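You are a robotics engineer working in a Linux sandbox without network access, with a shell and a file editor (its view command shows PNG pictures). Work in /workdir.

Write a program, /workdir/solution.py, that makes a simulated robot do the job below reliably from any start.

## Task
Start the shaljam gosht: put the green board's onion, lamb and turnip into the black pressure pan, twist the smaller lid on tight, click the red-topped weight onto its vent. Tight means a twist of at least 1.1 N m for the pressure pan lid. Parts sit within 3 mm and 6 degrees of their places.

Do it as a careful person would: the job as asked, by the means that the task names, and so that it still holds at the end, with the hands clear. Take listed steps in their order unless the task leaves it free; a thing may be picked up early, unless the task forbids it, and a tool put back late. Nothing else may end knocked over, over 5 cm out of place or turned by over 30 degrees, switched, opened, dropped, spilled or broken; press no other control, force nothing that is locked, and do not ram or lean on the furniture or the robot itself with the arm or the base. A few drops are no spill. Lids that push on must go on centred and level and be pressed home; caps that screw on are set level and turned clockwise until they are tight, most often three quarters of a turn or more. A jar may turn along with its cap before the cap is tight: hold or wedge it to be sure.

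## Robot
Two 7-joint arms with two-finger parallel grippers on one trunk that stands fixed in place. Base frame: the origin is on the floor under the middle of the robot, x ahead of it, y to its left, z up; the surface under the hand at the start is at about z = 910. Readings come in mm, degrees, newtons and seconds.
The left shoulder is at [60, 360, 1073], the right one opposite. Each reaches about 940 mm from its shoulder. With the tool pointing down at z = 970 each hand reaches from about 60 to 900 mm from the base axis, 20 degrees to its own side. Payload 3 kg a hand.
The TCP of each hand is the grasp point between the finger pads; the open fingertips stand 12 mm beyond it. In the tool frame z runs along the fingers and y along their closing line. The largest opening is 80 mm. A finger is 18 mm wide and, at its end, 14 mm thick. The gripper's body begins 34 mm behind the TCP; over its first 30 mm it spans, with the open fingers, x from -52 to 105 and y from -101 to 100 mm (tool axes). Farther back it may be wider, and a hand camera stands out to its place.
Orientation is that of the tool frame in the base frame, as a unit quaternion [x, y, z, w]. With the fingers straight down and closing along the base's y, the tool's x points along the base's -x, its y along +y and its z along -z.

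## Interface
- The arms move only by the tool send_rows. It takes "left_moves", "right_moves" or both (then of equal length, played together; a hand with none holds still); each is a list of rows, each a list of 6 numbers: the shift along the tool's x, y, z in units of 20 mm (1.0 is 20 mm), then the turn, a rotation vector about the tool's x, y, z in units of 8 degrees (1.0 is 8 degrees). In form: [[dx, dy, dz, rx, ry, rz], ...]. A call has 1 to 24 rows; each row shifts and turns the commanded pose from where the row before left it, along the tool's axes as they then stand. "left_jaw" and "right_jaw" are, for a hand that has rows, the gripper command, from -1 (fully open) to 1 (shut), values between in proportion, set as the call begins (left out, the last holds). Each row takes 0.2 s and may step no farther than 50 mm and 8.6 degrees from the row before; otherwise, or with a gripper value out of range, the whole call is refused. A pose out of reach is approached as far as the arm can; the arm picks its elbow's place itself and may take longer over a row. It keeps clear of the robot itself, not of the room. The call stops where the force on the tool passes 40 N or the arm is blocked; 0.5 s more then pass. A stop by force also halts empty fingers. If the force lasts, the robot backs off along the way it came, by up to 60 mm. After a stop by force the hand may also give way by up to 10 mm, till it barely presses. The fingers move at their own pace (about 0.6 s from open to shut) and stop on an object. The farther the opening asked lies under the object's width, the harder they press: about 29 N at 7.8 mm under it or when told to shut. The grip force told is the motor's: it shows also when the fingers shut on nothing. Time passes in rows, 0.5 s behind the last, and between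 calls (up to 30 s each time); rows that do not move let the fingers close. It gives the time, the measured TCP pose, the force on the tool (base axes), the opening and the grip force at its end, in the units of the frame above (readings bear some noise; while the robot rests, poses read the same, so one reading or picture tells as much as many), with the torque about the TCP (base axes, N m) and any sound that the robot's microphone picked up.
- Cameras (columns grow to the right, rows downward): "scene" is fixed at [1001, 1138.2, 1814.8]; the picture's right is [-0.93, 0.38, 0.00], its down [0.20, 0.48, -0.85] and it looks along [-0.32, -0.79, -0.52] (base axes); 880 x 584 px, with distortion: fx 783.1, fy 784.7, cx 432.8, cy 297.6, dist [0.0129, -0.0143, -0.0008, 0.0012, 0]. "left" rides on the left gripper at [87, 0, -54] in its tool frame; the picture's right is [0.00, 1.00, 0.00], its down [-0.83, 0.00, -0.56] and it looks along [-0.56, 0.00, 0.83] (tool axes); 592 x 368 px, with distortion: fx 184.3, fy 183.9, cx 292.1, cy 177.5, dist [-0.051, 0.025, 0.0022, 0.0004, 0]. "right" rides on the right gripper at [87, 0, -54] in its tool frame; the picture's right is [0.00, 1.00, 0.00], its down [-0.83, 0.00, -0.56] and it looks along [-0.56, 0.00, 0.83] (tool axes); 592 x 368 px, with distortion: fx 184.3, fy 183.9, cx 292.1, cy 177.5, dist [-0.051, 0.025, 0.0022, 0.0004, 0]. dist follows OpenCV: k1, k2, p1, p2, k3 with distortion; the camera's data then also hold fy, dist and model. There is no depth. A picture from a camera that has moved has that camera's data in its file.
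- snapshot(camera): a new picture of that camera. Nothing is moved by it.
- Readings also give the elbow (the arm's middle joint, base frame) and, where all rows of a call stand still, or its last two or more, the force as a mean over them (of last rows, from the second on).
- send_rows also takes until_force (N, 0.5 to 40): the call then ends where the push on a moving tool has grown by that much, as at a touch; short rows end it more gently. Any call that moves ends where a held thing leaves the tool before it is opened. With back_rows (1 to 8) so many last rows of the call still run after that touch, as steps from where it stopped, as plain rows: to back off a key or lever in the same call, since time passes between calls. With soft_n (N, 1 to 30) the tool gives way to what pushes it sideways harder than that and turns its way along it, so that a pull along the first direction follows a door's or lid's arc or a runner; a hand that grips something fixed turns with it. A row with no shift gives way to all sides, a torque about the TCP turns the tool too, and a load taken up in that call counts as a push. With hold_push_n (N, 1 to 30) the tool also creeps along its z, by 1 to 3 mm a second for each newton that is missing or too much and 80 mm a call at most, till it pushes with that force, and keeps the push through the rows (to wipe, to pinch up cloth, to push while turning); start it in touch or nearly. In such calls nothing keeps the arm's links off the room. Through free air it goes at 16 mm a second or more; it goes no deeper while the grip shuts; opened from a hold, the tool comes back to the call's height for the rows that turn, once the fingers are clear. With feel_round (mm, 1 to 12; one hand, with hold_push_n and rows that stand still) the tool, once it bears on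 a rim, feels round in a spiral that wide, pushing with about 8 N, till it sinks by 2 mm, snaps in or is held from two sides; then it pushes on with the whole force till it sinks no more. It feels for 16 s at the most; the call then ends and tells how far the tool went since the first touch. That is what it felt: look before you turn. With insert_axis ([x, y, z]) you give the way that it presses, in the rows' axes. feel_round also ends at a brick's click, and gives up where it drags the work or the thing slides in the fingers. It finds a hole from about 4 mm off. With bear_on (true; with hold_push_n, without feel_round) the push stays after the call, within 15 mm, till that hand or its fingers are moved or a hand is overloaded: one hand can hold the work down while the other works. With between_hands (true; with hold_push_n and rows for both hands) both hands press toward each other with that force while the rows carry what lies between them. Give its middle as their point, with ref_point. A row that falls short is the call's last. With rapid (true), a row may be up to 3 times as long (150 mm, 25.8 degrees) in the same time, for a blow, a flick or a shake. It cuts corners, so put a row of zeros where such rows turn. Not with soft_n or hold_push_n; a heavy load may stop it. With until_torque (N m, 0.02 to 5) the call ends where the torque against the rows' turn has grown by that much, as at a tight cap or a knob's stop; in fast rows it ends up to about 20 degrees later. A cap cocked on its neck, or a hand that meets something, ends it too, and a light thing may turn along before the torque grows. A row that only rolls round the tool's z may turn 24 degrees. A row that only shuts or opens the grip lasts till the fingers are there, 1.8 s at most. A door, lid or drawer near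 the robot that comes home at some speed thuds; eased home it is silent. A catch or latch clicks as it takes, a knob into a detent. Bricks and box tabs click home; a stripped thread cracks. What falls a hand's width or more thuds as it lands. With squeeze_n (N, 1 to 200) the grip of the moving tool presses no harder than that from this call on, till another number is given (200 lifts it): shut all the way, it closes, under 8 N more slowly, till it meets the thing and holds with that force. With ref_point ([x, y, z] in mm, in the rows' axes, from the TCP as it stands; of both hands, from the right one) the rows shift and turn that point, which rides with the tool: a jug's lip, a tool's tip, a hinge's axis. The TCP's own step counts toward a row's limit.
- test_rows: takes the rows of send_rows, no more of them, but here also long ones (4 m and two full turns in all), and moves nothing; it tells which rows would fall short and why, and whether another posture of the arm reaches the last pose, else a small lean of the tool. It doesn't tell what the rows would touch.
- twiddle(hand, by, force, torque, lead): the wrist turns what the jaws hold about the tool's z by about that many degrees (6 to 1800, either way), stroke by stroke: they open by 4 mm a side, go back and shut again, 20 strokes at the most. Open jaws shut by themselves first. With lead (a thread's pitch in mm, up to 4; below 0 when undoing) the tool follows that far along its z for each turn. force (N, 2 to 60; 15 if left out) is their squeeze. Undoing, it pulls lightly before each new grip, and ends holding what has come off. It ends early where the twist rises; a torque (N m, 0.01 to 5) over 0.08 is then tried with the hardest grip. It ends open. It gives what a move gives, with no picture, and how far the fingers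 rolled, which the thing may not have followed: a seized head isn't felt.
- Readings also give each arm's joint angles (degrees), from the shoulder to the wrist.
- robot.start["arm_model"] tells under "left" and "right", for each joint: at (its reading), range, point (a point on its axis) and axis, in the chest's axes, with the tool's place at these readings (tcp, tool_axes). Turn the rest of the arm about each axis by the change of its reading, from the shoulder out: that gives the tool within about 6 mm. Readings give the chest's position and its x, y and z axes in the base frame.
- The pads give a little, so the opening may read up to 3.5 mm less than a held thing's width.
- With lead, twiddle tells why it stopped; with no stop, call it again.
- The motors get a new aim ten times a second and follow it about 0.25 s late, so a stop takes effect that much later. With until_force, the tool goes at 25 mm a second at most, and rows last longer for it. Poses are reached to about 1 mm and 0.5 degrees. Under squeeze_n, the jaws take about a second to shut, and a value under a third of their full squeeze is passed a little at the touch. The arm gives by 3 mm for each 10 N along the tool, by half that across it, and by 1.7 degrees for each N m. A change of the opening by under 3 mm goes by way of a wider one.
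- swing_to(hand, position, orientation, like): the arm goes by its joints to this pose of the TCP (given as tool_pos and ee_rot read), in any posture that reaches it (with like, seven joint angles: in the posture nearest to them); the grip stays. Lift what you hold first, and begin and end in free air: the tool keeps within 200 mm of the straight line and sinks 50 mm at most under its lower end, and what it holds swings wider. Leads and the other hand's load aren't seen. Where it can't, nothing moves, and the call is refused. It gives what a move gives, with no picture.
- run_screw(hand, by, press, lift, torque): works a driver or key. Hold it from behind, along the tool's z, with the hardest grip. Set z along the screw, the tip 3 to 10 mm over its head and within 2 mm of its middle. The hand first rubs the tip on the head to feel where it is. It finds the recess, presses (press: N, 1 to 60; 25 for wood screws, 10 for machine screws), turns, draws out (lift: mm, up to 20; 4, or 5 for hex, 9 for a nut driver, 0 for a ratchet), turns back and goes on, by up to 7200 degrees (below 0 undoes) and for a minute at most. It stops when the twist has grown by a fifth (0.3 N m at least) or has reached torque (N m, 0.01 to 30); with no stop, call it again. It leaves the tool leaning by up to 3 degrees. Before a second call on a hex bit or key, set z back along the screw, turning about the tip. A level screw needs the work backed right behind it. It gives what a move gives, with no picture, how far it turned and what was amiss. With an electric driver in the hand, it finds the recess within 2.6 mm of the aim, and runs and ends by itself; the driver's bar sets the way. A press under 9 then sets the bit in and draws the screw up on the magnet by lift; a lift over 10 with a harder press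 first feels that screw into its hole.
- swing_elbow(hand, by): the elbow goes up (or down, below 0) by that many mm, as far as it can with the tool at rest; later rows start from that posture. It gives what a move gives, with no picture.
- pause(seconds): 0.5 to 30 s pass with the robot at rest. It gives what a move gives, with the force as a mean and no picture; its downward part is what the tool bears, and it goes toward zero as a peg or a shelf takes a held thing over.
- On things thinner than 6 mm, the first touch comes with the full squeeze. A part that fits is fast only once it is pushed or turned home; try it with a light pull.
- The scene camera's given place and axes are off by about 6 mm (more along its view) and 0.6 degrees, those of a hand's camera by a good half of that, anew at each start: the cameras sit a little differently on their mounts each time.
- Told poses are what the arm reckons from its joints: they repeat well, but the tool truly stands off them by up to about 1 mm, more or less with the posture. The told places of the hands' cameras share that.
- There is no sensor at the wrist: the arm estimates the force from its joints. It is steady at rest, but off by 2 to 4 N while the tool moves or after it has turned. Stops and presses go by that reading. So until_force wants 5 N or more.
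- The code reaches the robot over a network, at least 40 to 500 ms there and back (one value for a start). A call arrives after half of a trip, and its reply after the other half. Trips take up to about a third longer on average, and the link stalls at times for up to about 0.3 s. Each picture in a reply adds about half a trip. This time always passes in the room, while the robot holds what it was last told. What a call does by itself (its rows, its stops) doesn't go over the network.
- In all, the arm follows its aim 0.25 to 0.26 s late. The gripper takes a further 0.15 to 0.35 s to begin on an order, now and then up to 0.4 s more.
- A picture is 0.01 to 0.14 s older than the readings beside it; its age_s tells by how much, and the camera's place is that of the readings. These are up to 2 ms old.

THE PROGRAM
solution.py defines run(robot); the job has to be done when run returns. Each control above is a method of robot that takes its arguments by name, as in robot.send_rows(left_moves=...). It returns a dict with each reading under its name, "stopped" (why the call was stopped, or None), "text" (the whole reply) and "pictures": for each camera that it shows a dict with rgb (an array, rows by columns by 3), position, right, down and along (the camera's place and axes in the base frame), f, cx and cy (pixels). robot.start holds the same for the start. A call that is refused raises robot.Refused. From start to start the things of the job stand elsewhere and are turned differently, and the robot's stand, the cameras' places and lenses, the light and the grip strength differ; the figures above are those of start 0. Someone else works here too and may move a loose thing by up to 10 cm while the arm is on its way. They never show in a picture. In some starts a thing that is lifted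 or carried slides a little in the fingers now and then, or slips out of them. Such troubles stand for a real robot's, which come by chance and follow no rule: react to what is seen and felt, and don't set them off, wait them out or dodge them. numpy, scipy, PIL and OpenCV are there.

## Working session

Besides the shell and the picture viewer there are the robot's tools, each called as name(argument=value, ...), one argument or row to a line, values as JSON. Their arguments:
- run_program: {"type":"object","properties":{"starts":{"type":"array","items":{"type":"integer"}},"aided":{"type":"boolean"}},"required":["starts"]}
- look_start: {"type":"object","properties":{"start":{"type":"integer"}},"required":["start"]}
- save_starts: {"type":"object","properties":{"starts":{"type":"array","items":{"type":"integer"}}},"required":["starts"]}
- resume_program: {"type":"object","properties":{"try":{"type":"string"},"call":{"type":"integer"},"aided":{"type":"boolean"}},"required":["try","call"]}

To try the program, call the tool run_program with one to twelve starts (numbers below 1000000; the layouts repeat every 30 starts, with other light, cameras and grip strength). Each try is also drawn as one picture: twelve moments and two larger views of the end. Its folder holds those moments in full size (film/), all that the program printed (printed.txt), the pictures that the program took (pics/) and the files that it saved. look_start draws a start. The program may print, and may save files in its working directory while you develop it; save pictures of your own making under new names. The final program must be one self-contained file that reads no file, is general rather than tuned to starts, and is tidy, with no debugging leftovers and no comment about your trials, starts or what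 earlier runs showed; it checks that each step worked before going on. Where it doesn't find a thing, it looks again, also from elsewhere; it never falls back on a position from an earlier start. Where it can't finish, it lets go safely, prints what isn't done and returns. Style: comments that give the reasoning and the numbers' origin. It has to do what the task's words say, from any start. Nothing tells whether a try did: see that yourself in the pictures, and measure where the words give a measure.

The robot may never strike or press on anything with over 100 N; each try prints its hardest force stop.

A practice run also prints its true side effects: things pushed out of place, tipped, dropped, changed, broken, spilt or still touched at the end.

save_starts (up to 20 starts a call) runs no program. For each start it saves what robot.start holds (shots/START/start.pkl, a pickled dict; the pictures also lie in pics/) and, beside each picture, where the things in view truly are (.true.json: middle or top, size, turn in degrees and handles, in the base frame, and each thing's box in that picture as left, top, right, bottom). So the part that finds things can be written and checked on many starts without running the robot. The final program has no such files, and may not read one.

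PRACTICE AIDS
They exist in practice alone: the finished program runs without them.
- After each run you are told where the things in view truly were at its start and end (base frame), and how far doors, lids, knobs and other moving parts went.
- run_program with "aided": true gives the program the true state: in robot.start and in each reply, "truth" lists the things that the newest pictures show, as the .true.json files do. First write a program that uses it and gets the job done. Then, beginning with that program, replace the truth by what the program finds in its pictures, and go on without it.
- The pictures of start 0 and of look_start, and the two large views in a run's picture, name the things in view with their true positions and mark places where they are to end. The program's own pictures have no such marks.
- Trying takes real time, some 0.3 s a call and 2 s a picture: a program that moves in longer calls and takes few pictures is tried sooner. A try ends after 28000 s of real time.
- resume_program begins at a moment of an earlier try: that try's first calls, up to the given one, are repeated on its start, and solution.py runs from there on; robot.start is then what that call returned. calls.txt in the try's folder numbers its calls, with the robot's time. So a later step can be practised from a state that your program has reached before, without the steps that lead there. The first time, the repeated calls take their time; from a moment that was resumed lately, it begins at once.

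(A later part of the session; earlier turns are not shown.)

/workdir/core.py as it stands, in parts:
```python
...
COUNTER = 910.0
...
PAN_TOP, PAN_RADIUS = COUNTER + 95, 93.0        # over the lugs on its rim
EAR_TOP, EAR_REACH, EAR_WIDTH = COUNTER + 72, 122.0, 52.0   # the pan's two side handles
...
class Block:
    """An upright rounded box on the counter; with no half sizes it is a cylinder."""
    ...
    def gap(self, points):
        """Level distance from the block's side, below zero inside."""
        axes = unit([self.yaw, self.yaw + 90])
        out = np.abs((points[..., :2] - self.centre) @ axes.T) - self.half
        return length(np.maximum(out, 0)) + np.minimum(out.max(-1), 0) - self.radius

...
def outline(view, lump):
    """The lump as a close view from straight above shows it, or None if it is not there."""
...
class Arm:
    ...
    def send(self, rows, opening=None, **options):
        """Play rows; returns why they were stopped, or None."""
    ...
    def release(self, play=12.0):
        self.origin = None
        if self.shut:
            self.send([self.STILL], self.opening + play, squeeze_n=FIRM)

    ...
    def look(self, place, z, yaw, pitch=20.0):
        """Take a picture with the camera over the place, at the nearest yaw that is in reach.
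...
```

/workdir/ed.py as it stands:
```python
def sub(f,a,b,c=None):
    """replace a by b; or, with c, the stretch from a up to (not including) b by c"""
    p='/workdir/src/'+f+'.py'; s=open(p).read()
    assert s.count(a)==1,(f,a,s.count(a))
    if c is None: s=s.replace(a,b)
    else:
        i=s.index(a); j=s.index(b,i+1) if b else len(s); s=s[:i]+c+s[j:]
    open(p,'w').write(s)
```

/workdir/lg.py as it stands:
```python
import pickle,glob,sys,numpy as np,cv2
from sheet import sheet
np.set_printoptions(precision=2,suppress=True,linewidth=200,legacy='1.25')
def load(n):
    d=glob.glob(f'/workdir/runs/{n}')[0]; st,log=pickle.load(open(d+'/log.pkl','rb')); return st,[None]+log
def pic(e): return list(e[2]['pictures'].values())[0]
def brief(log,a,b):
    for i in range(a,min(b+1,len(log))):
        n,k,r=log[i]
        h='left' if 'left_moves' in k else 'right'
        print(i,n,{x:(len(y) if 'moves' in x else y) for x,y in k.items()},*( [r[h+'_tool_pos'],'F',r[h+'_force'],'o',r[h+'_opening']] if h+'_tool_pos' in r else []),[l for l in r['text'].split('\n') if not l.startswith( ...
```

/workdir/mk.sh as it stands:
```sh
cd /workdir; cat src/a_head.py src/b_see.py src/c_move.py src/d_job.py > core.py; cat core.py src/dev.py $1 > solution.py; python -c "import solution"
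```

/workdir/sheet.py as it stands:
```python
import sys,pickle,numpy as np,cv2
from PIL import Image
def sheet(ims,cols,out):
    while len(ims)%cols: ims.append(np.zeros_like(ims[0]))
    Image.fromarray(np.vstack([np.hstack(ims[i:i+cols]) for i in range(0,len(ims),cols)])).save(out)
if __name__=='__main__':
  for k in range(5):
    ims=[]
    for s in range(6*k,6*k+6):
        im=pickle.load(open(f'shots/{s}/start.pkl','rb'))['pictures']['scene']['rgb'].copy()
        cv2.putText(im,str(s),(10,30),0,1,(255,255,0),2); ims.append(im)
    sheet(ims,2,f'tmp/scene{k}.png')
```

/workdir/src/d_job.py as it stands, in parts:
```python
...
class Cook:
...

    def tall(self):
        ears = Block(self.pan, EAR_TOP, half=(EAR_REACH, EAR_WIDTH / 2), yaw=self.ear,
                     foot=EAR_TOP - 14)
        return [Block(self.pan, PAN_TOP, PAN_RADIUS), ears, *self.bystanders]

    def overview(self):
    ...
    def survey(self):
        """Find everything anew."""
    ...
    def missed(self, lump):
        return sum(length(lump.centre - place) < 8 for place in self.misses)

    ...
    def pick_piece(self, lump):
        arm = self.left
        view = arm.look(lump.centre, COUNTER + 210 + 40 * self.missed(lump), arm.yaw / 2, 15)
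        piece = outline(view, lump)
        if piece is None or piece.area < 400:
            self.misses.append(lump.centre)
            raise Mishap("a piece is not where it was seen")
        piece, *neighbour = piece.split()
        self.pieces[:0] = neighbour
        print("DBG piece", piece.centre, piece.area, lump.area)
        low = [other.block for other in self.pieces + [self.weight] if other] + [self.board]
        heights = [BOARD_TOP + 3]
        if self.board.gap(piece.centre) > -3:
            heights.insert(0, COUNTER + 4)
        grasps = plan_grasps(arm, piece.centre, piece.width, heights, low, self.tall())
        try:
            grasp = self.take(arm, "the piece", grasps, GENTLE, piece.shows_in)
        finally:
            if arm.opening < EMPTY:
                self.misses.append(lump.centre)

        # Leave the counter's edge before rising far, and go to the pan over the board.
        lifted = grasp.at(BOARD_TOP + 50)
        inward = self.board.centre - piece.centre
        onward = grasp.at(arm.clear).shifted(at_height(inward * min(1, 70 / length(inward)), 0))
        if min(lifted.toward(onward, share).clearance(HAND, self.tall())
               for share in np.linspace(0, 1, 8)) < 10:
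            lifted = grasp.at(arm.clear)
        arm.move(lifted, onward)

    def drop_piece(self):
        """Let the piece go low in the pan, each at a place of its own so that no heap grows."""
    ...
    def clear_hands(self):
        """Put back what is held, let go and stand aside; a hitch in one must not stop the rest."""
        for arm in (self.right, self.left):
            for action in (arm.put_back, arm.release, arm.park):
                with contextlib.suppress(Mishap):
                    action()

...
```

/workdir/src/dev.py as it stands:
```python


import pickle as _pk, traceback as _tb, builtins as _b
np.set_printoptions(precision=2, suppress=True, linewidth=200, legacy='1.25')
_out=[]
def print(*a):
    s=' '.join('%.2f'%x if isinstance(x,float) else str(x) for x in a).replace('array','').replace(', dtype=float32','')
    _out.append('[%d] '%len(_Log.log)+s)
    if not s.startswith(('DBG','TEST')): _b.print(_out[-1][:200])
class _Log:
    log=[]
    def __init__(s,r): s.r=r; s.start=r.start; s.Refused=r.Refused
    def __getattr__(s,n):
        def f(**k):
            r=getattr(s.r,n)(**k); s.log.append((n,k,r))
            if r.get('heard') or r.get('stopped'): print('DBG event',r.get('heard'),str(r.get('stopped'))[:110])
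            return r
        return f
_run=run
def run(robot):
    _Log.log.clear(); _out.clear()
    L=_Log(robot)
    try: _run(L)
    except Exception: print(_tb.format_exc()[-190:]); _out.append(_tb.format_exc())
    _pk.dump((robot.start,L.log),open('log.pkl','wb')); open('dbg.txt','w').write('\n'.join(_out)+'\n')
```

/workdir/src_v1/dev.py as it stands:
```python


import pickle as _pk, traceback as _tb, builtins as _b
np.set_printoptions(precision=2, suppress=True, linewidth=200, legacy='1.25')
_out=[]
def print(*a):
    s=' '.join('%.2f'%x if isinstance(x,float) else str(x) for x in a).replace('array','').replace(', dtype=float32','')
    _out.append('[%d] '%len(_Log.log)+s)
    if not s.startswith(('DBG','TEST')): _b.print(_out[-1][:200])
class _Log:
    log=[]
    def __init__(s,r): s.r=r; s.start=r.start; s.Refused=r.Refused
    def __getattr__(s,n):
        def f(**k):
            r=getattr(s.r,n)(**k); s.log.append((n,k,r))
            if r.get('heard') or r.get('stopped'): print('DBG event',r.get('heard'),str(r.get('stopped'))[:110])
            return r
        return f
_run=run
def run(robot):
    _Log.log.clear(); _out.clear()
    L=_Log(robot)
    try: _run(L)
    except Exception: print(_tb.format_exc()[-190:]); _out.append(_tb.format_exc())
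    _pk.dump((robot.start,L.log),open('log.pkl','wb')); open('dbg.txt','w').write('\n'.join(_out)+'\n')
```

run_program(
  starts=[212,236,217,150,182,209],
  aided=true,
)

```text
start 212: the program ran to its end; ended at 764 s after 371 calls; force stops 0; side effects: none; picture: runs/020_start212/film.png
truly, at the start (base frame, mm): black pressure pan middle [550.0, -75.0, 958.0], turned -90.0 degrees; onion wedge middle [429.0, 332.0, 923.0], turned 74.0 degrees; onion wedge middle [520.0, 180.0, 932.0], turned -103.0 degrees; onion wedge middle [645.0, 92.0, 932.0], turned -50.0 degrees; lamb morsel middle [530.0, 326.0, 932.0], turned 157.0 degrees; lamb morsel middle [558.0, 253.0, 932.0], turned -89.0 degrees; lamb morsel middle [418.0, 266.0, 924.0], turned 87.0 degrees; lamb morsel middle [556.0, 121.0, 932.0], turned -86.0 degrees; turnip cube middle [615.0, 342.0, 931.0], turned 9.0 degrees; turnip cube middle [620.0, 252.0, 931.0], turned -97.0 degrees; turnip cube middle [619.0, 186.0, 930.0], turned -83.0 degrees; turnip cube middle [421.0, 132.0, 922.0], turned 65.0 degrees; pressure pan lid middle [552.0, -353.0, 937.0], turned -95.0 degrees; vent weight middle [441.0, -170.0, 926.0], turned -89.0 degrees; green prep board middle [557.0, 220.0, 914.0], turned -91.0 degrees; scrap bowl middle [755.0, 305.0, 944.0], turned -90.0 degrees
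truly, at the end (base frame, mm): black pressure pan middle [550.0, -75.0, 958.0], turned -90.0 degrees; onion wedge middle [526.0, -114.0, 928.0], turned -28.0 degrees; onion wedge middle [599.0, -73.0, 928.0], turned -180.0 degrees; onion wedge middle [556.0, -113.0, 928.0], turned 88.0 degrees; lamb morsel middle [517.0, -46.0, 927.0], turned 106.0 degrees; lamb morsel middle [538.0, -71.0, 928.0], turned 16.0 degrees; lamb morsel middle [540.0, -19.0, 926.0], turned -78.0 degrees; lamb morsel middle [486.0, -95.0, 926.0], turned 75.0 degrees; turnip cube middle [582.0, -134.0, 928.0], turned -8.0 degrees; turnip cube middle [574.0, -15.0, 929.0], turned 86.0 degrees; turnip cube middle [569.0, -75.0, 926.0], turned -81.0 degrees; turnip cube middle [489.0, -41.0, 927.0], turned 154.0 degrees; pressure pan lid middle [552.0, -353.0, 937.0], turned -95.0 degrees; vent weight middle [441.0, -170.0, 926.0], turned -89.0 degrees; green prep board middle [557.0, 220.0, 914.0], turned -91.0 degrees; front left knob middle [710.0, -400.0, 930.0], turned to 0.0 degrees (shut 0.0, open 240.0)
truly, parts that move: front left knob turns from 0 (shut) to 240 (open) degrees: 0 at the start, 0 to 0 on the way, 0 at the end; whistle weight slides from 0 (shut) to 6 (open) mm: -0 at the start, -0 to -0 on the way, -0 at the end; back left knob turns from 0 (shut) to 240 (open) degrees: 0 at the start, 0 to 0 on the way, 0 at the end; top pan unit pan drawer slides from 0 (shut) to 475 (open) mm: 0 at the start, 0 to 0 on the way, 0 at the end
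[55] dropped piece 2 [ 35. 138.]
[58] Looking again: the piece is not in the jaws
[174] dropped piece 8 [-23.  80.]
[177] Looking again: the piece is not in the jaws
[264] dropped piece 12 [  5. 208.]
[267] Looking again: the piece is not in the jaws
[365] Only 10 of 11 pieces were let go in the pan. No more can be found on the counter.
[368] food done 10 11

start 236: the program ran to its end; ended at 808 s after 355 calls; force stops 0; side effects: none; picture: runs/020_start236/film.png
truly, at the start (base frame, mm): black pressure pan middle [500.0, -125.0, 958.0], turned -90.0 degrees; onion wedge middle [390.0, 240.0, 928.0], turned 137.0 degrees; onion wedge middle [634.0, 125.0, 924.0], turned 158.0 degrees; onion wedge middle [596.0, 64.0, 932.0], turned 36.0 degrees; lamb morsel middle [442.0, 144.0, 932.0], turned -24.0 degrees; lamb morsel middle [370.0, 89.0, 923.0], turned -158.0 degrees; lamb morsel middle [540.0, 294.0, 933.0], turned -86.0 degrees; lamb morsel middle [509.0, 59.0, 932.0], turned -84.0 degrees; turnip cube middle [591.0, 272.0, 931.0], turned -88.0 degrees; turnip cube middle [569.0, 191.0, 931.0], turned -96.0 degrees; turnip cube middle [570.0, 126.0, 930.0], turned -81.0 degrees; turnip cube middle [369.0, -48.0, 922.0], turned 83.0 degrees; pressure pan lid middle [500.0, -380.0, 937.0], turned -78.0 degrees; vent weight middle [391.0, -235.0, 926.0], turned -93.0 degrees; green prep board middle [508.0, 157.0, 914.0], turned -89.0 degrees; scrap bowl middle [705.0, 255.0, 944.0], turned -90.0 degrees
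truly, at the end (base frame, mm): black pressure pan middle [566.0, -184.0, 958.0], turned -89.0 degrees; onion wedge middle [630.0, -175.0, 928.0], turned 162.0 degrees; onion wedge middle [548.0, -173.0, 937.0], turned -168.0 degrees; onion wedge middle [571.0, -131.0, 956.0], turned -90.0 degrees; lamb morsel middle [541.0, -140.0, 928.0], turned -53.0 degrees; lamb morsel middle [517.0, -164.0, 928.0], turned 153.0 degrees; lamb morsel middle [541.0, -223.0, 929.0], turned -111.0 degrees; lamb morsel middle [525.0, -196.0, 928.0], turned -154.0 degrees; turnip cube middle [579.0, -180.0, 927.0], turned -92.0 degrees; turnip cube middle [580.0, -128.0, 929.0], turned 145.0 degrees; turnip cube middle [607.0, -215.0, 926.0], turned -124.0 degrees; turnip cube middle [577.0, -237.0, 927.0], turned 17.0 degrees; pressure pan lid middle [500.0, -380.0, 937.0], turned -78.0 degrees; vent weight middle [391.0, -235.0, 926.0], turned -93.0 degrees; front left knob middle [660.0, -450.0, 930.0], turned to 0.0 degrees (shut 0.0, open 240.0); back left knob middle [660.0, -560.0, 930.0], turned to 0.0 degrees (shut 0.0, open 240.0)
truly, parts that move: whistle weight slides from 0 (shut) to 6 (open) mm: -0 at the start, -0 to -0 on the way, -0 at the end; front left knob turns from 0 (shut) to 240 (open) degrees: 0 at the start, 0 to 0 on the way, 0 at the end; back left knob turns from 0 (shut) to 240 (open) degrees: 0 at the start, 0 to 0 on the way, 0 at the end; top pan unit pan drawer slides from 0 (shut) to 475 (open) mm: 0 at the start, 0 to 0 on the way, 0 at the end
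[88] dropped piece 4 [-110.  246.]
[91] Looking again: the piece is not in the jaws
[162] dropped piece 7 [-28. 154.]
[165] Looking again: the piece is not in the jaws
[220] dropped piece 9 [-29. 267.]
[223] Looking again: the piece is not in the jaws
[352] food done 11 11

start 217: the program ran to its end; ended at 893 s after 402 calls; force stops 0; side effects: gosht onion on the floor; picture: runs/020_start217/film.png
truly, at the start (base frame, mm): black pressure pan middle [453.0, -14.0, 958.0], turned -94.0 degrees; onion wedge middle [329.0, 211.0, 928.0], turned 40.0 degrees; onion wedge middle [366.0, 278.0, 932.0], turned -145.0 degrees; onion wedge middle [559.0, 205.0, 929.0], turned -32.0 degrees; lamb morsel middle [359.0, 398.0, 932.0], turned 0.0 degrees; lamb morsel middle [555.0, 148.0, 929.0], turned -9.0 degrees; lamb morsel middle [445.0, 238.0, 933.0], turned -100.0 degrees; lamb morsel middle [445.0, 171.0, 932.0], turned -85.0 degrees; turnip cube middle [556.0, 390.0, 928.0], turned -83.0 degrees; turnip cube middle [507.0, 303.0, 931.0], turned -97.0 degrees; turnip cube middle [507.0, 237.0, 930.0], turned -82.0 degrees; turnip cube middle [450.0, 357.0, 931.0], turned -71.0 degrees; pressure pan lid middle [438.0, -322.0, 937.0], turned 34.0 degrees; vent weight middle [315.0, 13.0, 926.0], turned 74.0 degrees; whistle weight middle [745.0, -50.0, 973.0], slid to -0.0 (shut 0.0, open 6.0); green prep board middle [445.0, 270.0, 914.0], turned -90.0 degrees
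truly, at the end (base frame, mm): black pressure pan middle [453.0, -14.0, 958.0], turned -94.0 degrees; onion wedge middle [505.0, -16.0, 928.0], turned -7.0 degrees; onion wedge middle [71.0, 739.0, 13.0], turned 95.0 degrees; onion wedge middle [486.0, 18.0, 928.0], turned -53.0 degrees; lamb morsel middle [398.0, 23.0, 928.0], turned -134.0 degrees; lamb morsel middle [440.0, -39.0, 928.0], turned -107.0 degrees; lamb morsel middle [416.0, -26.0, 926.0], turned -146.0 degrees; lamb morsel middle [425.0, -79.0, 926.0], turned 158.0 degrees; turnip cube middle [441.0, 23.0, 925.0], turned -119.0 degrees; turnip cube middle [462.0, -50.0, 929.0], turned -122.0 degrees; turnip cube middle [468.0, -13.0, 926.0], turned -87.0 degrees; turnip cube middle [492.0, -74.0, 928.0], turned 47.0 degrees; pressure pan lid middle [438.0, -322.0, 937.0], turned 34.0 degrees; vent weight middle [315.0, 13.0, 926.0], turned 74.0 degrees; back left knob middle [610.0, -460.0, 930.0], turned to 0.0 degrees (shut 0.0, open 240.0); front left knob middle [610.0, -350.0, 930.0], turned to 0.0 degrees (shut 0.0, open 240.0)
truly, parts that move: whistle weight slides from 0 (shut) to 6 (open) mm: -0 at the start, -0 to -0 on the way, -0 at the end; front left knob turns from 0 (shut) to 240 (open) degrees: 0 at the start, 0 to 0 on the way, 0 at the end; back left knob turns from 0 (shut) to 240 (open) degrees: 0 at the start, 0 to 0 on the way, 0 at the end; top pan unit pan drawer slides from 0 (shut) to 475 (open) mm: 0 at the start, 0 to 0 on the way, 0 at the end
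[54] dropped piece 2 [-12. 191.]
[57] Looking again: the piece is not in the jaws
[100] dropped piece 3 [ 37. 240.]
[103] Looking again: the piece is not in the jaws
[160] dropped piece 5 [-27. 173.]
[166] Looking again: the piece is not in the jaws
[217] Looking again: a finger met something on its way down to the piece
[396] Only 10 of 11 pieces were let go in the pan. No more can be found on the counter.
[399] food done 10 11

start 150: the program ran to its end; ended at 803 s after 393 calls; force stops 0; side effects: none; picture: runs/020_start150/film.png
truly, at the start (base frame, mm): black pressure pan middle [517.0, -99.0, 958.0], turned 87.0 degrees; onion wedge middle [426.0, 332.0, 932.0], turned -58.0 degrees; onion wedge middle [552.0, 308.0, 932.0], turned 8.0 degrees; onion wedge middle [610.0, 141.0, 928.0], turned -140.0 degrees; lamb morsel middle [486.0, 351.0, 932.0], turned 16.0 degrees; lamb morsel middle [408.0, 62.0, 923.0], turned -130.0 degrees; lamb morsel middle [375.0, 252.0, 924.0], turned 49.0 degrees; lamb morsel middle [495.0, 121.0, 932.0], turned -85.0 degrees; turnip cube middle [370.0, 351.0, 922.0], turned -178.0 degrees; turnip cube middle [557.0, 253.0, 931.0], turned -97.0 degrees; turnip cube middle [557.0, 187.0, 930.0], turned -82.0 degrees; turnip cube middle [382.0, -24.0, 922.0], turned -167.0 degrees; pressure pan lid middle [485.0, -409.0, 937.0], turned 130.0 degrees; vent weight middle [378.0, -125.0, 926.0], turned -162.0 degrees; green prep board middle [495.0, 220.0, 914.0], turned -90.0 degrees; front left knob middle [660.0, -400.0, 930.0], turned to 0.0 degrees (shut 0.0, open 240.0)
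truly, at the end (base frame, mm): black pressure pan middle [517.0, -99.0, 958.0], turned 87.0 degrees; onion wedge middle [565.0, -99.0, 928.0], turned 1.0 degrees; onion wedge middle [567.0, -58.0, 928.0], turned 18.0 degrees; onion wedge middle [522.0, -63.0, 928.0], turned -119.0 degrees; lamb morsel middle [480.0, -108.0, 928.0], turned 164.0 degrees; lamb morsel middle [459.0, -66.0, 928.0], turned -50.0 degrees; lamb morsel middle [508.0, -34.0, 926.0], turned -8.0 degrees; lamb morsel middle [473.0, -153.0, 926.0], turned 109.0 degrees; turnip cube middle [501.0, -132.0, 928.0], turned 41.0 degrees; turnip cube middle [552.0, -130.0, 927.0], turned -13.0 degrees; turnip cube middle [529.0, -101.0, 926.0], turned 112.0 degrees; turnip cube middle [540.0, -165.0, 928.0], turned 60.0 degrees; pressure pan lid middle [485.0, -409.0, 937.0], turned 130.0 degrees; vent weight middle [378.0, -125.0, 926.0], turned -162.0 degrees; front left knob middle [660.0, -400.0, 930.0], turned to 0.0 degrees (shut 0.0, open 240.0); green prep board middle [495.0, 220.0, 914.0], turned -90.0 degrees
truly, parts that move: front left knob turns from 0 (shut) to 240 (open) degrees: 0 at the start, 0 to 0 on the way, 0 at the end; whistle weight slides from 0 (shut) to 6 (open) mm: -0 at the start, -0 to -0 on the way, -0 at the end; back left knob turns from 0 (shut) to 240 (open) degrees: 0 at the start, 0 to 0 on the way, 0 at the end; top pan unit pan drawer slides from 0 (shut) to 475 (open) mm: 0 at the start, 0 to 0 on the way, 0 at the end
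[82] dropped piece 4 [-18.  81.]
[85] Looking again: the piece is not in the jaws
[121] Looking again: a finger met something on its way down to the piece
[231] dropped piece 10 [ -9. 151.]
[234] Looking again: the piece is not in the jaws
[287] dropped piece 12 [-12. 183.]
[290] Looking again: the piece is not in the jaws
[387] Only 10 of 11 pieces were let go in the pan. No more can be found on the counter.
[390] food done 10 11

start 182: the program ran to its end; ended at 674 s after 302 calls; force stops 0; side effects: gosht turnip on the floor; picture: runs/020_start182/film.png
truly, at the start (base frame, mm): black pressure pan middle [550.0, -75.0, 958.0], turned -90.0 degrees; onion wedge middle [429.0, 332.0, 923.0], turned 74.0 degrees; onion wedge middle [520.0, 180.0, 932.0], turned -103.0 degrees; onion wedge middle [645.0, 92.0, 932.0], turned -50.0 degrees; lamb morsel middle [530.0, 326.0, 932.0], turned 157.0 degrees; lamb morsel middle [558.0, 253.0, 932.0], turned -89.0 degrees; lamb morsel middle [418.0, 266.0, 924.0], turned 87.0 degrees; lamb morsel middle [556.0, 121.0, 932.0], turned -86.0 degrees; turnip cube middle [615.0, 342.0, 931.0], turned 9.0 degrees; turnip cube middle [620.0, 252.0, 931.0], turned -97.0 degrees; turnip cube middle [619.0, 186.0, 930.0], turned -83.0 degrees; turnip cube middle [421.0, 132.0, 922.0], turned 65.0 degrees; pressure pan lid middle [552.0, -353.0, 937.0], turned -95.0 degrees; vent weight middle [441.0, -170.0, 926.0], turned -89.0 degrees; scrap bowl middle [755.0, 305.0, 944.0], turned -90.0 degrees; onion end middle [734.0, 305.0, 929.0], turned 29.0 degrees
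truly, at the end (base frame, mm): black pressure pan middle [550.0, -75.0, 958.0], turned -90.0 degrees; onion wedge middle [498.0, -80.0, 928.0], turned 22.0 degrees; onion wedge middle [599.0, -73.0, 928.0], turned 172.0 degrees; onion wedge middle [581.0, -14.0, 929.0], turned -99.0 degrees; lamb morsel middle [497.0, -52.0, 928.0], turned 177.0 degrees; lamb morsel middle [517.0, -113.0, 927.0], turned -153.0 degrees; lamb morsel middle [536.0, -27.0, 926.0], turned -14.0 degrees; lamb morsel middle [559.0, 42.0, 996.0], turned -7.0 degrees; turnip cube middle [581.0, -133.0, 927.0], turned -94.0 degrees; turnip cube middle [588.0, -102.0, 928.0], turned -170.0 degrees; turnip cube middle [547.0, -92.0, 928.0], turned -139.0 degrees; turnip cube middle [-151.0, 1098.0, 12.0], turned 121.0 degrees; pressure pan lid middle [552.0, -353.0, 937.0], turned -95.0 degrees; vent weight middle [441.0, -170.0, 926.0], turned -89.0 degrees; green prep board middle [557.0, 220.0, 914.0], turned -91.0 degrees; front left knob middle [710.0, -400.0, 930.0], turned to 0.0 degrees (shut 0.0, open 240.0)
truly, parts that move: front left knob turns from 0 (shut) to 240 (open) degrees: 0 at the start, 0 to 0 on the way, 0 at the end; whistle weight slides from 0 (shut) to 6 (open) mm: -0 at the start, -0 to -0 on the way, -0 at the end; back left knob turns from 0 (shut) to 240 (open) degrees: 0 at the start, 0 to 0 on the way, 0 at the end; top pan unit pan drawer slides from 0 (shut) to 475 (open) mm: 0 at the start, 0 to 0 on the way, 0 at the end
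[99] dropped piece 5 [ 2. 96.]
[102] Looking again: the piece is not in the jaws
[157] dropped piece 7 [-30. 104.]
[160] Looking again: the piece is not in the jaws
[296] Only 9 of 11 pieces were let go in the pan. No more can be found on the counter.
[299] food done 9 11

start 209: the program ran to its end; ended at 994 s after 453 calls; force stops 0; side effects: none; picture: runs/020_start209/film.png
truly, at the start (base frame, mm): black pressure pan middle [556.0, -67.0, 958.0], turned -91.0 degrees; onion wedge middle [662.0, 125.0, 923.0], turned 173.0 degrees; onion wedge middle [498.0, 87.0, 932.0], turned -88.0 degrees; onion wedge middle [422.0, 280.0, 923.0], turned -164.0 degrees; lamb morsel middle [540.0, 173.0, 932.0], turned -170.0 degrees; lamb morsel middle [454.0, 358.0, 932.0], turned -65.0 degrees; lamb morsel middle [536.0, 236.0, 933.0], turned 60.0 degrees; lamb morsel middle [545.0, 121.0, 932.0], turned -85.0 degrees; turnip cube middle [602.0, 357.0, 931.0], turned -161.0 degrees; turnip cube middle [607.0, 253.0, 931.0], turned -97.0 degrees; turnip cube middle [424.0, 40.0, 921.0], turned -98.0 degrees; turnip cube middle [419.0, 182.0, 922.0], turned 25.0 degrees; pressure pan lid middle [509.0, -412.0, 937.0], turned -104.0 degrees; vent weight middle [484.0, -241.0, 926.0], turned 9.0 degrees; green prep board middle [545.0, 220.0, 914.0], turned -90.0 degrees; onion end middle [734.0, 305.0, 929.0], turned 29.0 degrees
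truly, at the end (base frame, mm): black pressure pan middle [556.0, -67.0, 958.0], turned -91.0 degrees; onion wedge middle [563.0, -22.0, 928.0], turned 72.0 degrees; onion wedge middle [595.0, -33.0, 928.0], turned -141.0 degrees; onion wedge middle [605.0, -66.0, 928.0], turned 180.0 degrees; lamb morsel middle [523.0, -27.0, 928.0], turned -86.0 degrees; lamb morsel middle [505.0, -76.0, 926.0], turned -9.0 degrees; lamb morsel middle [550.0, -103.0, 926.0], turned -99.0 degrees; turnip cube middle [565.0, -53.0, 928.0], turned 171.0 degrees; turnip cube middle [598.0, -123.0, 929.0], turned -50.0 degrees; turnip cube middle [578.0, -85.0, 926.0], turned -57.0 degrees; turnip cube middle [519.0, -125.0, 928.0], turned -84.0 degrees; pressure pan lid middle [509.0, -412.0, 937.0], turned -104.0 degrees; vent weight middle [484.0, -241.0, 926.0], turned 9.0 degrees; green prep board middle [546.0, 218.0, 914.0], turned -90.0 degrees; front left knob middle [710.0, -400.0, 930.0], turned to 0.0 degrees (shut 0.0, open 240.0); back left knob middle [710.0, -510.0, 930.0], turned to 0.0 degrees (shut 0.0, open 240.0)
truly, parts that move: whistle weight slides from 0 (shut) to 6 (open) mm: -0 at the start, -0 to -0 on the way, -0 at the end; front left knob turns from 0 (shut) to 240 (open) degrees: 0 at the start, 0 to 0 on the way, 0 at the end; back left knob turns from 0 (shut) to 240 (open) degrees: 0 at the start, 0 to 0 on the way, 0 at the end; top pan unit pan drawer slides from 0 (shut) to 475 (open) mm: 0 at the start, 0 to 0 on the way, 0 at the end
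[111] dropped piece 6 [ -7. 170.]
[114] Looking again: the piece is not in the jaws
[145] Looking again: a piece is not where it was seen
[175] Looking again: a piece is not where it was seen
[245] dropped piece 9 [-58.  99.]
[248] Looking again: the piece is not in the jaws
[296] Looking again: the piece no longer shows where it was
[349] dropped piece 12 [ 14. 232.]
[352] Looking again: the piece is not in the jaws
[447] Only 10 of 11 pieces were let go in the pan. No more can be found on the counter.
[450] food done 10 11
```

```bash
cd /workdir && for s in 217 182 209; do echo == $s; grep -E "event|dropped|Looking" runs/020_start$s/dbg.txt | cut -c1-170; done; cat tk.py
```

```text
== 217
[53] DBG event thud None
[54] DBG event thud, thud None
[54] dropped piece 2 [-12. 191.]
[57] Looking again: the piece is not in the jaws
[99] DBG event thud None
[100] dropped piece 3 [ 37. 240.]
[103] Looking again: the piece is not in the jaws
[159] DBG event thud None
[160] dropped piece 5 [-27. 173.]
[166] Looking again: the piece is not in the jaws
[217] DBG event None stopped in row 8 (left hand): the force on the tool changed by as much as was asked; the commanded pose now li
[217] Looking again: a finger met something on its way down to the piece
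== 182
[99] dropped piece 5 [ 2. 96.]
[102] Looking again: the piece is not in the jaws
[157] DBG event thud, thud, thud None
[157] dropped piece 7 [-30. 104.]
[160] Looking again: the piece is not in the jaws
== 209
[110] DBG event thud None
[111] dropped piece 6 [ -7. 170.]
[114] Looking again: the piece is not in the jaws
[145] Looking again: a piece is not where it was seen
[175] Looking again: a piece is not where it was seen
[244] DBG event thud None
[245] dropped piece 9 [-58.  99.]
[248] Looking again: the piece is not in the jaws
[296] Looking again: the piece no longer shows where it was
[348] DBG event thud None
[349] dropped piece 12 [ 14. 232.]
[352] Looking again: the piece is not in the jaws
from lg import *
st,log=load(sys.argv[1]); name=sys.argv[2]; last=None
a,b=(int(x) for x in sys.argv[3:5]) if len(sys.argv)>3 else (1,len(log)-1)
for i in range(a,b+1):
    r=log[i][2]
    for t in r.get('truth',[]):
        if t['name']==name and 'left_tool_pos' in r:
            v=np.array(t['centre']+[t['yaw'],t['tilt']])
            if last is None or np.abs(v-last).max()>1.5: print(i,v,'L',r['left_tool_pos'],r['left_force'],'R',r['right_tool_pos'],r['right_opening']); last=v
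```

```bash
cd /workdir && grep -E "lumps|dropped|Looking|piece" runs/020_start209/dbg.txt | sed -n 8,60p | cut -c1-420
```

```text
[70] DBG piece [452.71 358.38] 736.64 1000.00
[78] DBG took the piece Pose(position=([452.71, 358.38, 926.  ]), yaw=-58.22187383391281, pitch=0, roll=0.0) [-0.01  0.02  0.2 ] 46.89 25.90
[86] DBG piece [535.88 234.53] 520.96 596.00
[92] DBG took the piece Pose(position=([535.88, 234.53, 934.  ]), yaw=59.2440212082376, pitch=0, roll=0.0) [ 0.02 -0.33 -0.2 ] 40.91 26.30
[100] DBG piece [540.  170.4] 568.96 684.00
[107] DBG took the piece Pose(position=([540. , 170.4, 934. ]), yaw=44.460097852109584, pitch=0, roll=0.0) [ 0.   0.4 -0.4] 44.07 30.30
[111] dropped piece 6 [ -7. 170.]
[114] Looking again: the piece is not in the jaws
[143] DBG lumps [(([419., 183.]), 1068.0, ([1.36, 1.32, 1.1 ])), (([423.,  38.]), 1096.0, ([1.38, 1.33, 1.13])), (([602., 356.]), 1248.0, ([1.25, 1.2 , 0.99])), (([608., 251.]), 1292.0, ([1.25, 1.22, 0.97])), (([ 484., -242.]), 220.0, ([0.84, 0.28, 0.27])), (([548.,  48.]), 816.0, ([0.55, 0.26, 0.24])), (([544., 124.]), 652.0, ([0.76, 0.38, 0.37]))]
[145] Looking again: a piece is not where it was seen
[173] DBG lumps [(([419., 182.]), 1036.0, ([1.32, 1.26, 1.04])), (([423.,  39.]), 1132.0, ([1.37, 1.32, 1.12])), (([603., 356.]), 1268.0, ([1.18, 1.13, 0.94])), (([608., 251.]), 1236.0, ([1.24, 1.21, 0.97])), (([ 483., -242.]), 236.0, ([0.86, 0.29, 0.28])), (([549.,  46.]), 932.0, ([0.53, 0.24, 0.22])), (([543., 124.]), 632.0, ([0.71, 0.37, 0.36]))]
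[175] Looking again: a piece is not where it was seen
[203] DBG lumps [(([419., 182.]), 1072.0, ([1.41, 1.35, 1.12])), (([422.,  39.]), 1120.0, ([1.38, 1.32, 1.12])), (([603., 356.]), 1292.0, ([1.22, 1.17, 0.97])), (([608., 251.]), 1252.0, ([1.27, 1.23, 0.99])), (([ 484., -244.]), 176.0, ([0.86, 0.31, 0.31])), (([549.,  47.]), 900.0, ([0.59, 0.26, 0.25])), (([543., 124.]), 632.0, ([0.8 , 0.39, 0.38]))]
[205] DBG piece [543.15 123.1 ] 563.84 632.00
[210] DBG took the piece Pose(position=([543.15, 123.1 , 934.  ]), yaw=-88.10512541482214, pitch=0, roll=0.0) [-0.45 -0.1   0.7 ] 41.53 25.90
[218] DBG piece [418.26 181.43] 750.08 1072.00
[225] DBG took the piece Pose(position=([418.26, 181.43, 926.  ]), yaw=23.525076286443124, pitch=0, roll=0.0) [ 0.44 -0.83 -0.5 ] 46.99 27.00
[233] DBG piece [422.59  38.58] 720.64 1120.00
[241] DBG took the piece Pose(position=([422.59,  38.58, 926.  ]), yaw=-7.538764852960497, pitch=0, roll=0.0) [-0.69  0.02  0.5 ] 45.91 26.30
[245] dropped piece 9 [-58.  99.]
[248] Looking again: the piece is not in the jaws
[277] DBG lumps [(([486.,  31.]), 1060.0, ([1.13, 1.07, 0.9 ])), (([603., 356.]), 1280.0, ([1.27, 1.21, 1.  ])), (([608., 251.]), 1296.0, ([1.27, 1.24, 0.98])), (([ 483., -241.]), 224.0, ([0.87, 0.31, 0.3 ])), (([548.,  48.]), 824.0, ([0.52, 0.25, 0.23]))]
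[279] DBG piece [607.31 250.12] 849.28 1296.00
[284] DBG took the piece Pose(position=([607.31, 250.12, 934.  ]), yaw=-1.3401889661186885, pitch=0, roll=0.0) [-0.21 -0.22 -0.1 ] 47.85 27.80
[292] DBG piece [486.66  30.12] 716.16 1060.00
[296] Looking again: the piece no longer shows where it was
[325] DBG lumps [(([486.,  31.]), 1076.0, ([1.09, 1.04, 0.86])), (([603., 356.]), 1328.0, ([1.21, 1.17, 0.96])), (([ 484., -243.]), 248.0, ([0.95, 0.34, 0.33])), (([550.,  47.]), 988.0, ([0.52, 0.24, 0.22]))]
[327] DBG piece [486.15  30.03] 693.12 1076.00
[332] DBG took the piece Pose(position=([486.15,  30.03, 936.98]), yaw=-59.735505237816426, pitch=-34, roll=0.0) [-0.45 -0.43  0.52] 50.25 33.70
[340] DBG piece [602.79 354.  ] 768.00 1328.00
[345] DBG took the piece Pose(position=([602.79, 354.  , 934.  ]), yaw=17.377606735436444, pitch=0, roll=0.0) [ 0.21 -0.6   0.4 ] 46.54 26.30
[349] dropped piece 12 [ 14. 232.]
[352] Looking again: the piece is not in the jaws
[381] DBG lumps [(([570., 167.]), 1136.0, ([1.27, 1.25, 1.02])), (([ 483., -243.]), 212.0, ([0.99, 0.35, 0.35])), (([549.,  49.]), 816.0, ([0.59, 0.27, 0.25]))]
[383] DBG piece [569.14 165.63] 775.04 1136.00
[388] DBG took the piece Pose(position=([569.14, 165.63, 934.  ]), yaw=-66.88174307331172, pitch=0, roll=0.0) [-0.24  0.57  1.3 ] 46.77 26.30
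[420] DBG lumps [(([ 483., -242.]), 196.0, ([0.98, 0.37, 0.36])), (([548.,  49.]), 648.0, ([0.59, 0.28, 0.26]))]
[447] DBG lumps [(([ 484., -243.]), 240.0, ([0.94, 0.39, 0.39])), (([549.,  46.]), 1020.0, ([0.55, 0.25, 0.23]))]
[447] Only 10 of 11 pieces were let go in the pan. No more can be found on the counter.
```

View /workdir/runs/020_start209/film.png

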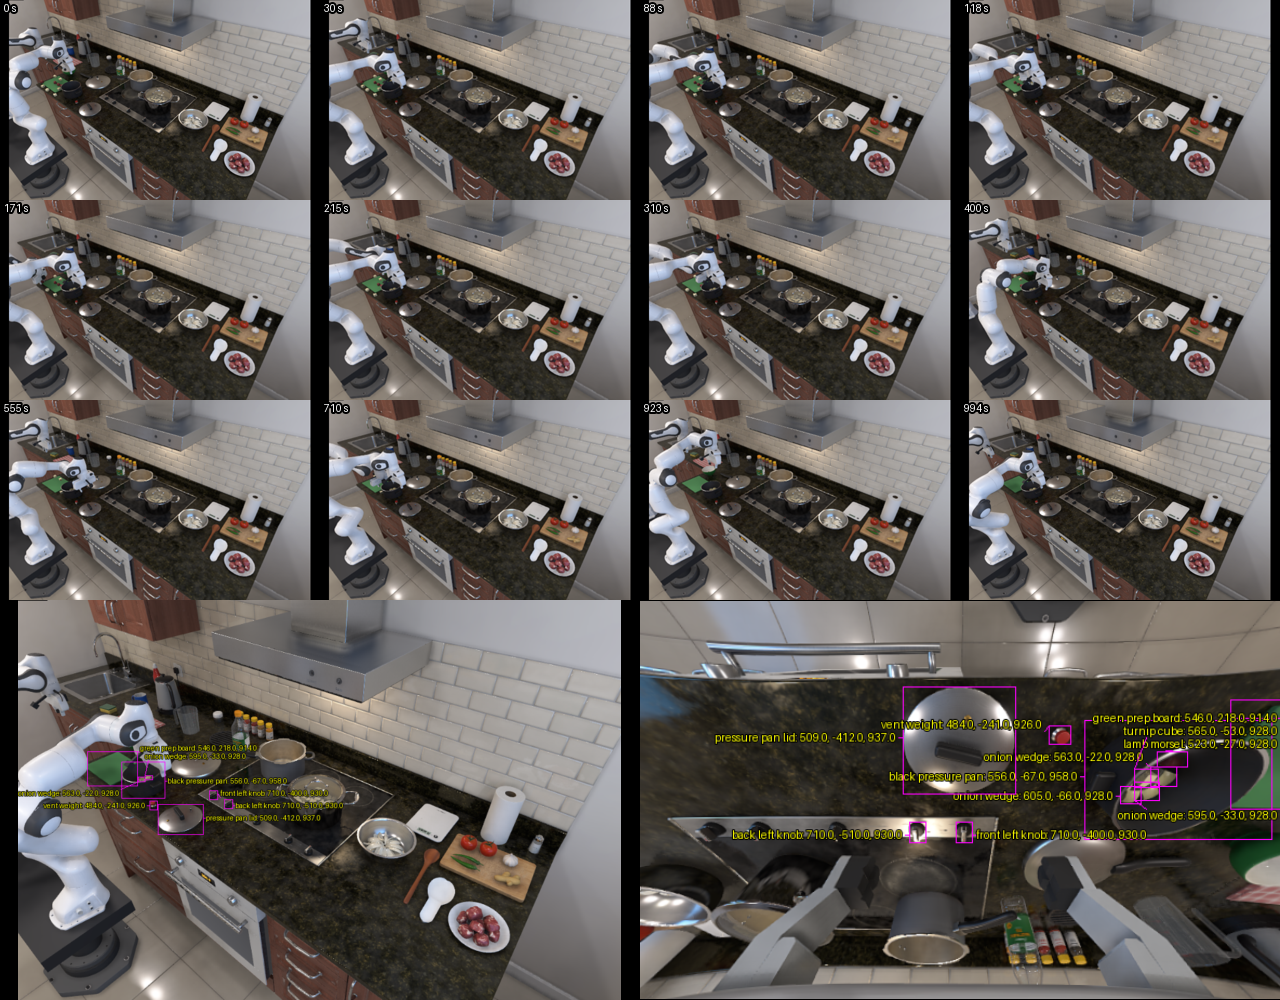

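```bash
cd /workdir && python - <<'E'
from ed import sub
sub('d_job','''    def tall(self):
        ears = Block(self.pan, EAR_TOP, half=(EAR_REACH, EAR_WIDTH / 2), yaw=self.ear,
                     foot=EAR_TOP - 14)
        return [Block(self.pan, PAN_TOP, PAN_RADIUS), ears, *self.bystanders]
''','''    def ears(self):
        return Block(self.pan, EAR_TOP, half=(EAR_REACH, EAR_WIDTH / 2), yaw=self.ear,
                     foot=EAR_TOP - 14)

    def tall(self):
        return [Block(self.pan, PAN_TOP, PAN_RADIUS), self.ears(), *self.bystanders]
''')
sub('d_job','''        view = arm.look(lump.centre, COUNTER + 210 + 40 * self.missed(lump), arm.yaw / 2, 15)
        piece = outline(view, lump)
''','''        view = arm.look(lump.centre, COUNTER + 210 + 40 * self.missed(lump), arm.yaw / 2, 15)
        # What has rolled under an ear does not show from above, so its carved shape has to do.
        covered = self.ears().gap(lump.centre) < 12
        piece = lump if covered else outline(view, lump)
''')
sub('d_job','GENTLE, piece.shows_in)','GENTLE, None if covered else piece.shows_in)')
E
cat > x_one.py <<'E'

def _run(robot):
    c=Cook(robot); c.left.release(); c.left.send([c.left.STILL],60); c.clear_hands(); c.survey()
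    p=min(c.pieces,key=lambda l:c.ears().gap(l.centre)); c.pieces.remove(p); print(p.centre,p.area)
    c.pick_piece(p); c.drop_piece(); c.clear_hands()
E
sh mk.sh x_one.py
```

```text
(no output)
```

resume_program(
  try="020_start209",
  call=114,
  aided=true,
)

```text
start 209: the program ran to its end; ended at 240 s after 0 calls; force stops 0; side effects: none; picture: runs/021_start209/film.png
truly, at the start (base frame, mm): black pressure pan middle [556.0, -67.0, 958.0], turned -91.0 degrees; onion wedge middle [662.0, 125.0, 923.0], turned 173.0 degrees; onion wedge middle [498.0, 87.0, 932.0], turned -88.0 degrees; onion wedge middle [422.0, 280.0, 923.0], turned -164.0 degrees; lamb morsel middle [540.0, 173.0, 932.0], turned -170.0 degrees; lamb morsel middle [454.0, 358.0, 932.0], turned -65.0 degrees; lamb morsel middle [536.0, 236.0, 933.0], turned 60.0 degrees; lamb morsel middle [545.0, 121.0, 932.0], turned -85.0 degrees; turnip cube middle [602.0, 357.0, 931.0], turned -161.0 degrees; turnip cube middle [607.0, 253.0, 931.0], turned -97.0 degrees; turnip cube middle [424.0, 40.0, 921.0], turned -98.0 degrees; turnip cube middle [419.0, 182.0, 922.0], turned 25.0 degrees; pressure pan lid middle [509.0, -412.0, 937.0], turned -104.0 degrees; vent weight middle [484.0, -241.0, 926.0], turned 9.0 degrees; green prep board middle [545.0, 220.0, 914.0], turned -90.0 degrees; onion end middle [734.0, 305.0, 929.0], turned 29.0 degrees
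truly, at the end (base frame, mm): black pressure pan middle [556.0, -67.0, 958.0], turned -91.0 degrees; onion wedge middle [563.0, -24.0, 928.0], turned 71.0 degrees; onion wedge middle [595.0, -34.0, 928.0], turned -141.0 degrees; onion wedge middle [604.0, -66.0, 928.0], turned 180.0 degrees; lamb morsel middle [523.0, -27.0, 928.0], turned -86.0 degrees; lamb morsel middle [505.0, -82.0, 925.0], turned -12.0 degrees; lamb morsel middle [545.0, 124.0, 932.0], turned -85.0 degrees; turnip cube middle [604.0, 355.0, 931.0], turned -161.0 degrees; turnip cube middle [608.0, 250.0, 931.0], turned -97.0 degrees; turnip cube middle [424.0, 40.0, 921.0], turned -98.0 degrees; turnip cube middle [419.0, 182.0, 922.0], turned 25.0 degrees; pressure pan lid middle [509.0, -412.0, 937.0], turned -104.0 degrees; vent weight middle [484.0, -241.0, 926.0], turned 9.0 degrees; top pan unit pan drawer middle [652.0, -10.0, 786.0], slid to 0.0 (shut 0.0, open 475.0); green prep board middle [546.0, 218.0, 914.0], turned -90.0 degrees; whistle weight middle [845.0, -100.0, 973.0], slid to -0.0 (shut 0.0, open 6.0)
truly, parts that move: whistle weight slides from 0 (shut) to 6 (open) mm: -0 at the start, -0 to -0 on the way, -0 at the end; front left knob turns from 0 (shut) to 240 (open) degrees: 0 at the start, 0 to 0 on the way, 0 at the end; back left knob turns from 0 (shut) to 240 (open) degrees: 0 at the start, 0 to 0 on the way, 0 at the end; top pan unit pan drawer slides from 0 (shut) to 475 (open) mm: 0 at the start, 0 to 0 on the way, 0 at the end
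[0] ^^^^^^^^^^^^^^^^^^^^^^^^^^^^^^^^^^^^
  File "solution.py", line 642, in __init__
    palm = start["pictures"][side]["rgb"][-6:, 250:340]
           ~~~~~~~~~~~~~~~~~^^^^^^
KeyError: 'right'
```

```bash
cd /workdir && cat > mkres.py <<'E'
# usage: mkres.py run extra.py -> x_res.py, which patches robot.start for a resumed run
from lg import *
st,log=load(sys.argv[1])
g={s:np.median(st['pictures'][s]['rgb'][-6:,250:340].reshape(-1,3),0).tolist() for s in ('left','right')}
open('x_res.py','w').write(open(sys.argv[2]).read()+'''
_run2=_run
def _run(robot):
    s=dict(robot.pause(seconds=0.5)); s['arm_model']=%r; s['chest position']=%r
    s['pictures']={k:dict(rgb=np.tile(v,(368,592,1))) for k,v in %r.items()}
    robot.start=s; _run2(robot)
'''%({s:dict(point=[list(map(float,st['arm_model'][s]['point'][0]))]) for s in g},list(st['chest position']),g))
E
python mkres.py 020_start209 x_one.py && sh mk.sh x_res.py
```

```text
(no output)
```

resume_program(
  try="020_start209",
  call=114,
  aided=true,
)

```text
start 209: the program ran to its end; ended at 312 s after 32 calls; force stops 0; side effects: none; picture: runs/022_start209/film.png
truly, at the start (base frame, mm): black pressure pan middle [556.0, -67.0, 958.0], turned -91.0 degrees; onion wedge middle [662.0, 125.0, 923.0], turned 173.0 degrees; onion wedge middle [498.0, 87.0, 932.0], turned -88.0 degrees; onion wedge middle [422.0, 280.0, 923.0], turned -164.0 degrees; lamb morsel middle [540.0, 173.0, 932.0], turned -170.0 degrees; lamb morsel middle [454.0, 358.0, 932.0], turned -65.0 degrees; lamb morsel middle [536.0, 236.0, 933.0], turned 60.0 degrees; lamb morsel middle [545.0, 121.0, 932.0], turned -85.0 degrees; turnip cube middle [602.0, 357.0, 931.0], turned -161.0 degrees; turnip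 cube middle [607.0, 253.0, 931.0], turned -97.0 degrees; turnip cube middle [424.0, 40.0, 921.0], turned -98.0 degrees; turnip cube middle [419.0, 182.0, 922.0], turned 25.0 degrees; pressure pan lid middle [509.0, -412.0, 937.0], turned -104.0 degrees; vent weight middle [484.0, -241.0, 926.0], turned 9.0 degrees; green prep board middle [545.0, 220.0, 914.0], turned -90.0 degrees; onion end middle [734.0, 305.0, 929.0], turned 29.0 degrees
truly, at the end (base frame, mm): black pressure pan middle [556.0, -67.0, 958.0], turned -91.0 degrees; onion wedge middle [563.0, -24.0, 928.0], turned 71.0 degrees; onion wedge middle [595.0, -34.0, 928.0], turned -141.0 degrees; onion wedge middle [604.0, -66.0, 928.0], turned 180.0 degrees; lamb morsel middle [523.0, -27.0, 928.0], turned -86.0 degrees; lamb morsel middle [505.0, -82.0, 925.0], turned -12.0 degrees; lamb morsel middle [545.0, 124.0, 932.0], turned -85.0 degrees; turnip cube middle [604.0, 355.0, 931.0], turned -161.0 degrees; turnip cube middle [424.0, 40.0, 921.0], turned -98.0 degrees; turnip cube middle [419.0, 182.0, 922.0], turned 25.0 degrees; pressure pan lid middle [509.0, -412.0, 937.0], turned -104.0 degrees; vent weight middle [484.0, -241.0, 926.0], turned 9.0 degrees; green prep board middle [546.0, 218.0, 914.0], turned -90.0 degrees; top pan unit pan drawer middle [652.0, -10.0, 786.0], slid to 0.0 (shut 0.0, open 475.0); whistle weight middle [845.0, -100.0, 973.0], slid to -0.0 (shut 0.0, open 6.0); pressure cooker lid middle [840.0, -14.0, 957.0], turned 93.0 degrees
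truly, parts that move: top pan unit pan drawer slides from 0 (shut) to 475 (open) mm: 0 at the start, 0 to 0 on the way, 0 at the end; whistle weight slides from 0 (shut) to 6 (open) mm: -0 at the start, -0 to -0 on the way, -0 at the end; front left knob turns from 0 (shut) to 240 (open) degrees: 0 at the start, 0 to 0 on the way, 0 at the end; back left knob turns from 0 (shut) to 240 (open) degrees: 0 at the start, 0 to 0 on the way, 0 at the end
[30] [548.9   47.27] 888.00
[32] LE, None if covered else piece.shows_in)
  File "solution.py", line 964, in take
    raise Mishap(f"there is no room to grasp {name}")
<run_path>.Mishap: there is no room to grasp the piece
```

```bash
cd /workdir && grep -n "foot" src_v1/*.py src/*.py | head -20; ls shots | tr '\n' ' '; ls shots/0 shots/0/pics; cat pl.py | head -40; for s in 217 150; do grep -B3 "finger met" runs/020_start$s/dbg.txt | cut -c1-200; done
```

```text
src_v1/a_head.py:103:    foot: float = -np.inf   # its underside, if it overhangs
src_v1/a_head.py:113:        return np.max([gap, -gap - self.wall, points[..., 2] - self.top, self.foot - points[..., 2]], 0)
src_v1/b_see.py:57:                       for height in np.linspace(max(z, block.foot), block.top, 4)], 0)
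src_v1/d_job.py:15:                Block(self.pan, EAR_TOP, half=(EAR_REACH, EAR_WIDTH / 2), yaw=self.ear, foot=EAR_TOP - 14),
src/a_head.py:117:    foot: float = -np.inf   # its underside, if it overhangs
src/a_head.py:127:        return np.max([gap, -gap - self.wall, z - self.top, self.foot - z], 0)
src/b_see.py:57:                       for height in np.linspace(max(z, block.foot), block.top, 4)], 0)
src/d_job.py:20:                     foot=EAR_TOP - 14)
src/d_job.py:393:        heavy foot does the rest. Where there is no room to lean, the weight is only moved.
0 1 10 11 12 13 14 15 16 17 18 19 2 20 21 22 23 24 25 26 27 28 29 3 4 5 6 7 8 9 shots/0:
pics
start.pkl

shots/0/pics:
000_left.json
000_left.png
000_left.true.json
000_right.json
000_right.png
000_right.true.json
000_scene.json
000_scene.png
000_scene.true.json
import numpy as np,cv2
C=dict(y=(0,190,220),g=(0,150,0),m=(200,0,200),r=(0,0,255),k=(0,0,0),b=(255,0,0),c=(200,200,0))
class Ax:
    def __init__(s,a):
        s.a=a; s.im=np.full((420,600,3),255,np.uint8)
        for x in np.linspace(a[0],a[1],11):
            u=s.p(x,0)[0]; cv2.line(s.im,(u,0),(u,420),(220,)*3); cv2.putText(s.im,'%.2f'%x,(u,415),0,.35,(0,0,0))
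        for y in np.linspace(a[2],a[3],11):
            v=s.p(0,y)[1]; cv2.line(s.im,(0,v),(600,v),(220,)*3); cv2.putText(s.im,'%.2f'%y,(0,v),0,.35,(0,0,0))
    def p(s,x,y): a=s.a; return int((x-a[0])/(a[1]-a[0])*600),int(420-(y-a[2])/(a[3]-a[2])*420)
    def plot(s,X,Y,c,ms=0):
        for x,y in zip(X,Y):
            if np.isfinite(x+y): cv2.circle(s.im,s.p(x,y),1,C[c[0]],-1)
[207] DBG ring_is_at 1005.00 [-1.31 -6.71] 3.88 0.28
[212] DBG piece [361.7  103.95] 796.80 1060.00
[217] DBG event None stopped in row 8 (left hand): the force on the tool changed by as much as was asked; the commanded pose now li
[217] Looking again: a finger met something on its way down to the piece
[114] DBG lumps [(([373., 350.]), 1372.0, ([1.56, 1.49, 1.24])), (([383., -26.]), 1088.0, ([1.43, 1.4 , 1.18])), (([558., 253.]), 1276.0, ([1.46, 1.44, 1.19])), (([558., 187.]), 1080.0, ([1.54, 1.5 , 
[116] DBG piece [408.63  60.82] 746.24 700.00
[121] DBG event None stopped in row 9 (left hand): the force on the tool changed by as much as was asked; the commanded pose now li
[121] Looking again: a finger met something on its way down to the piece
```

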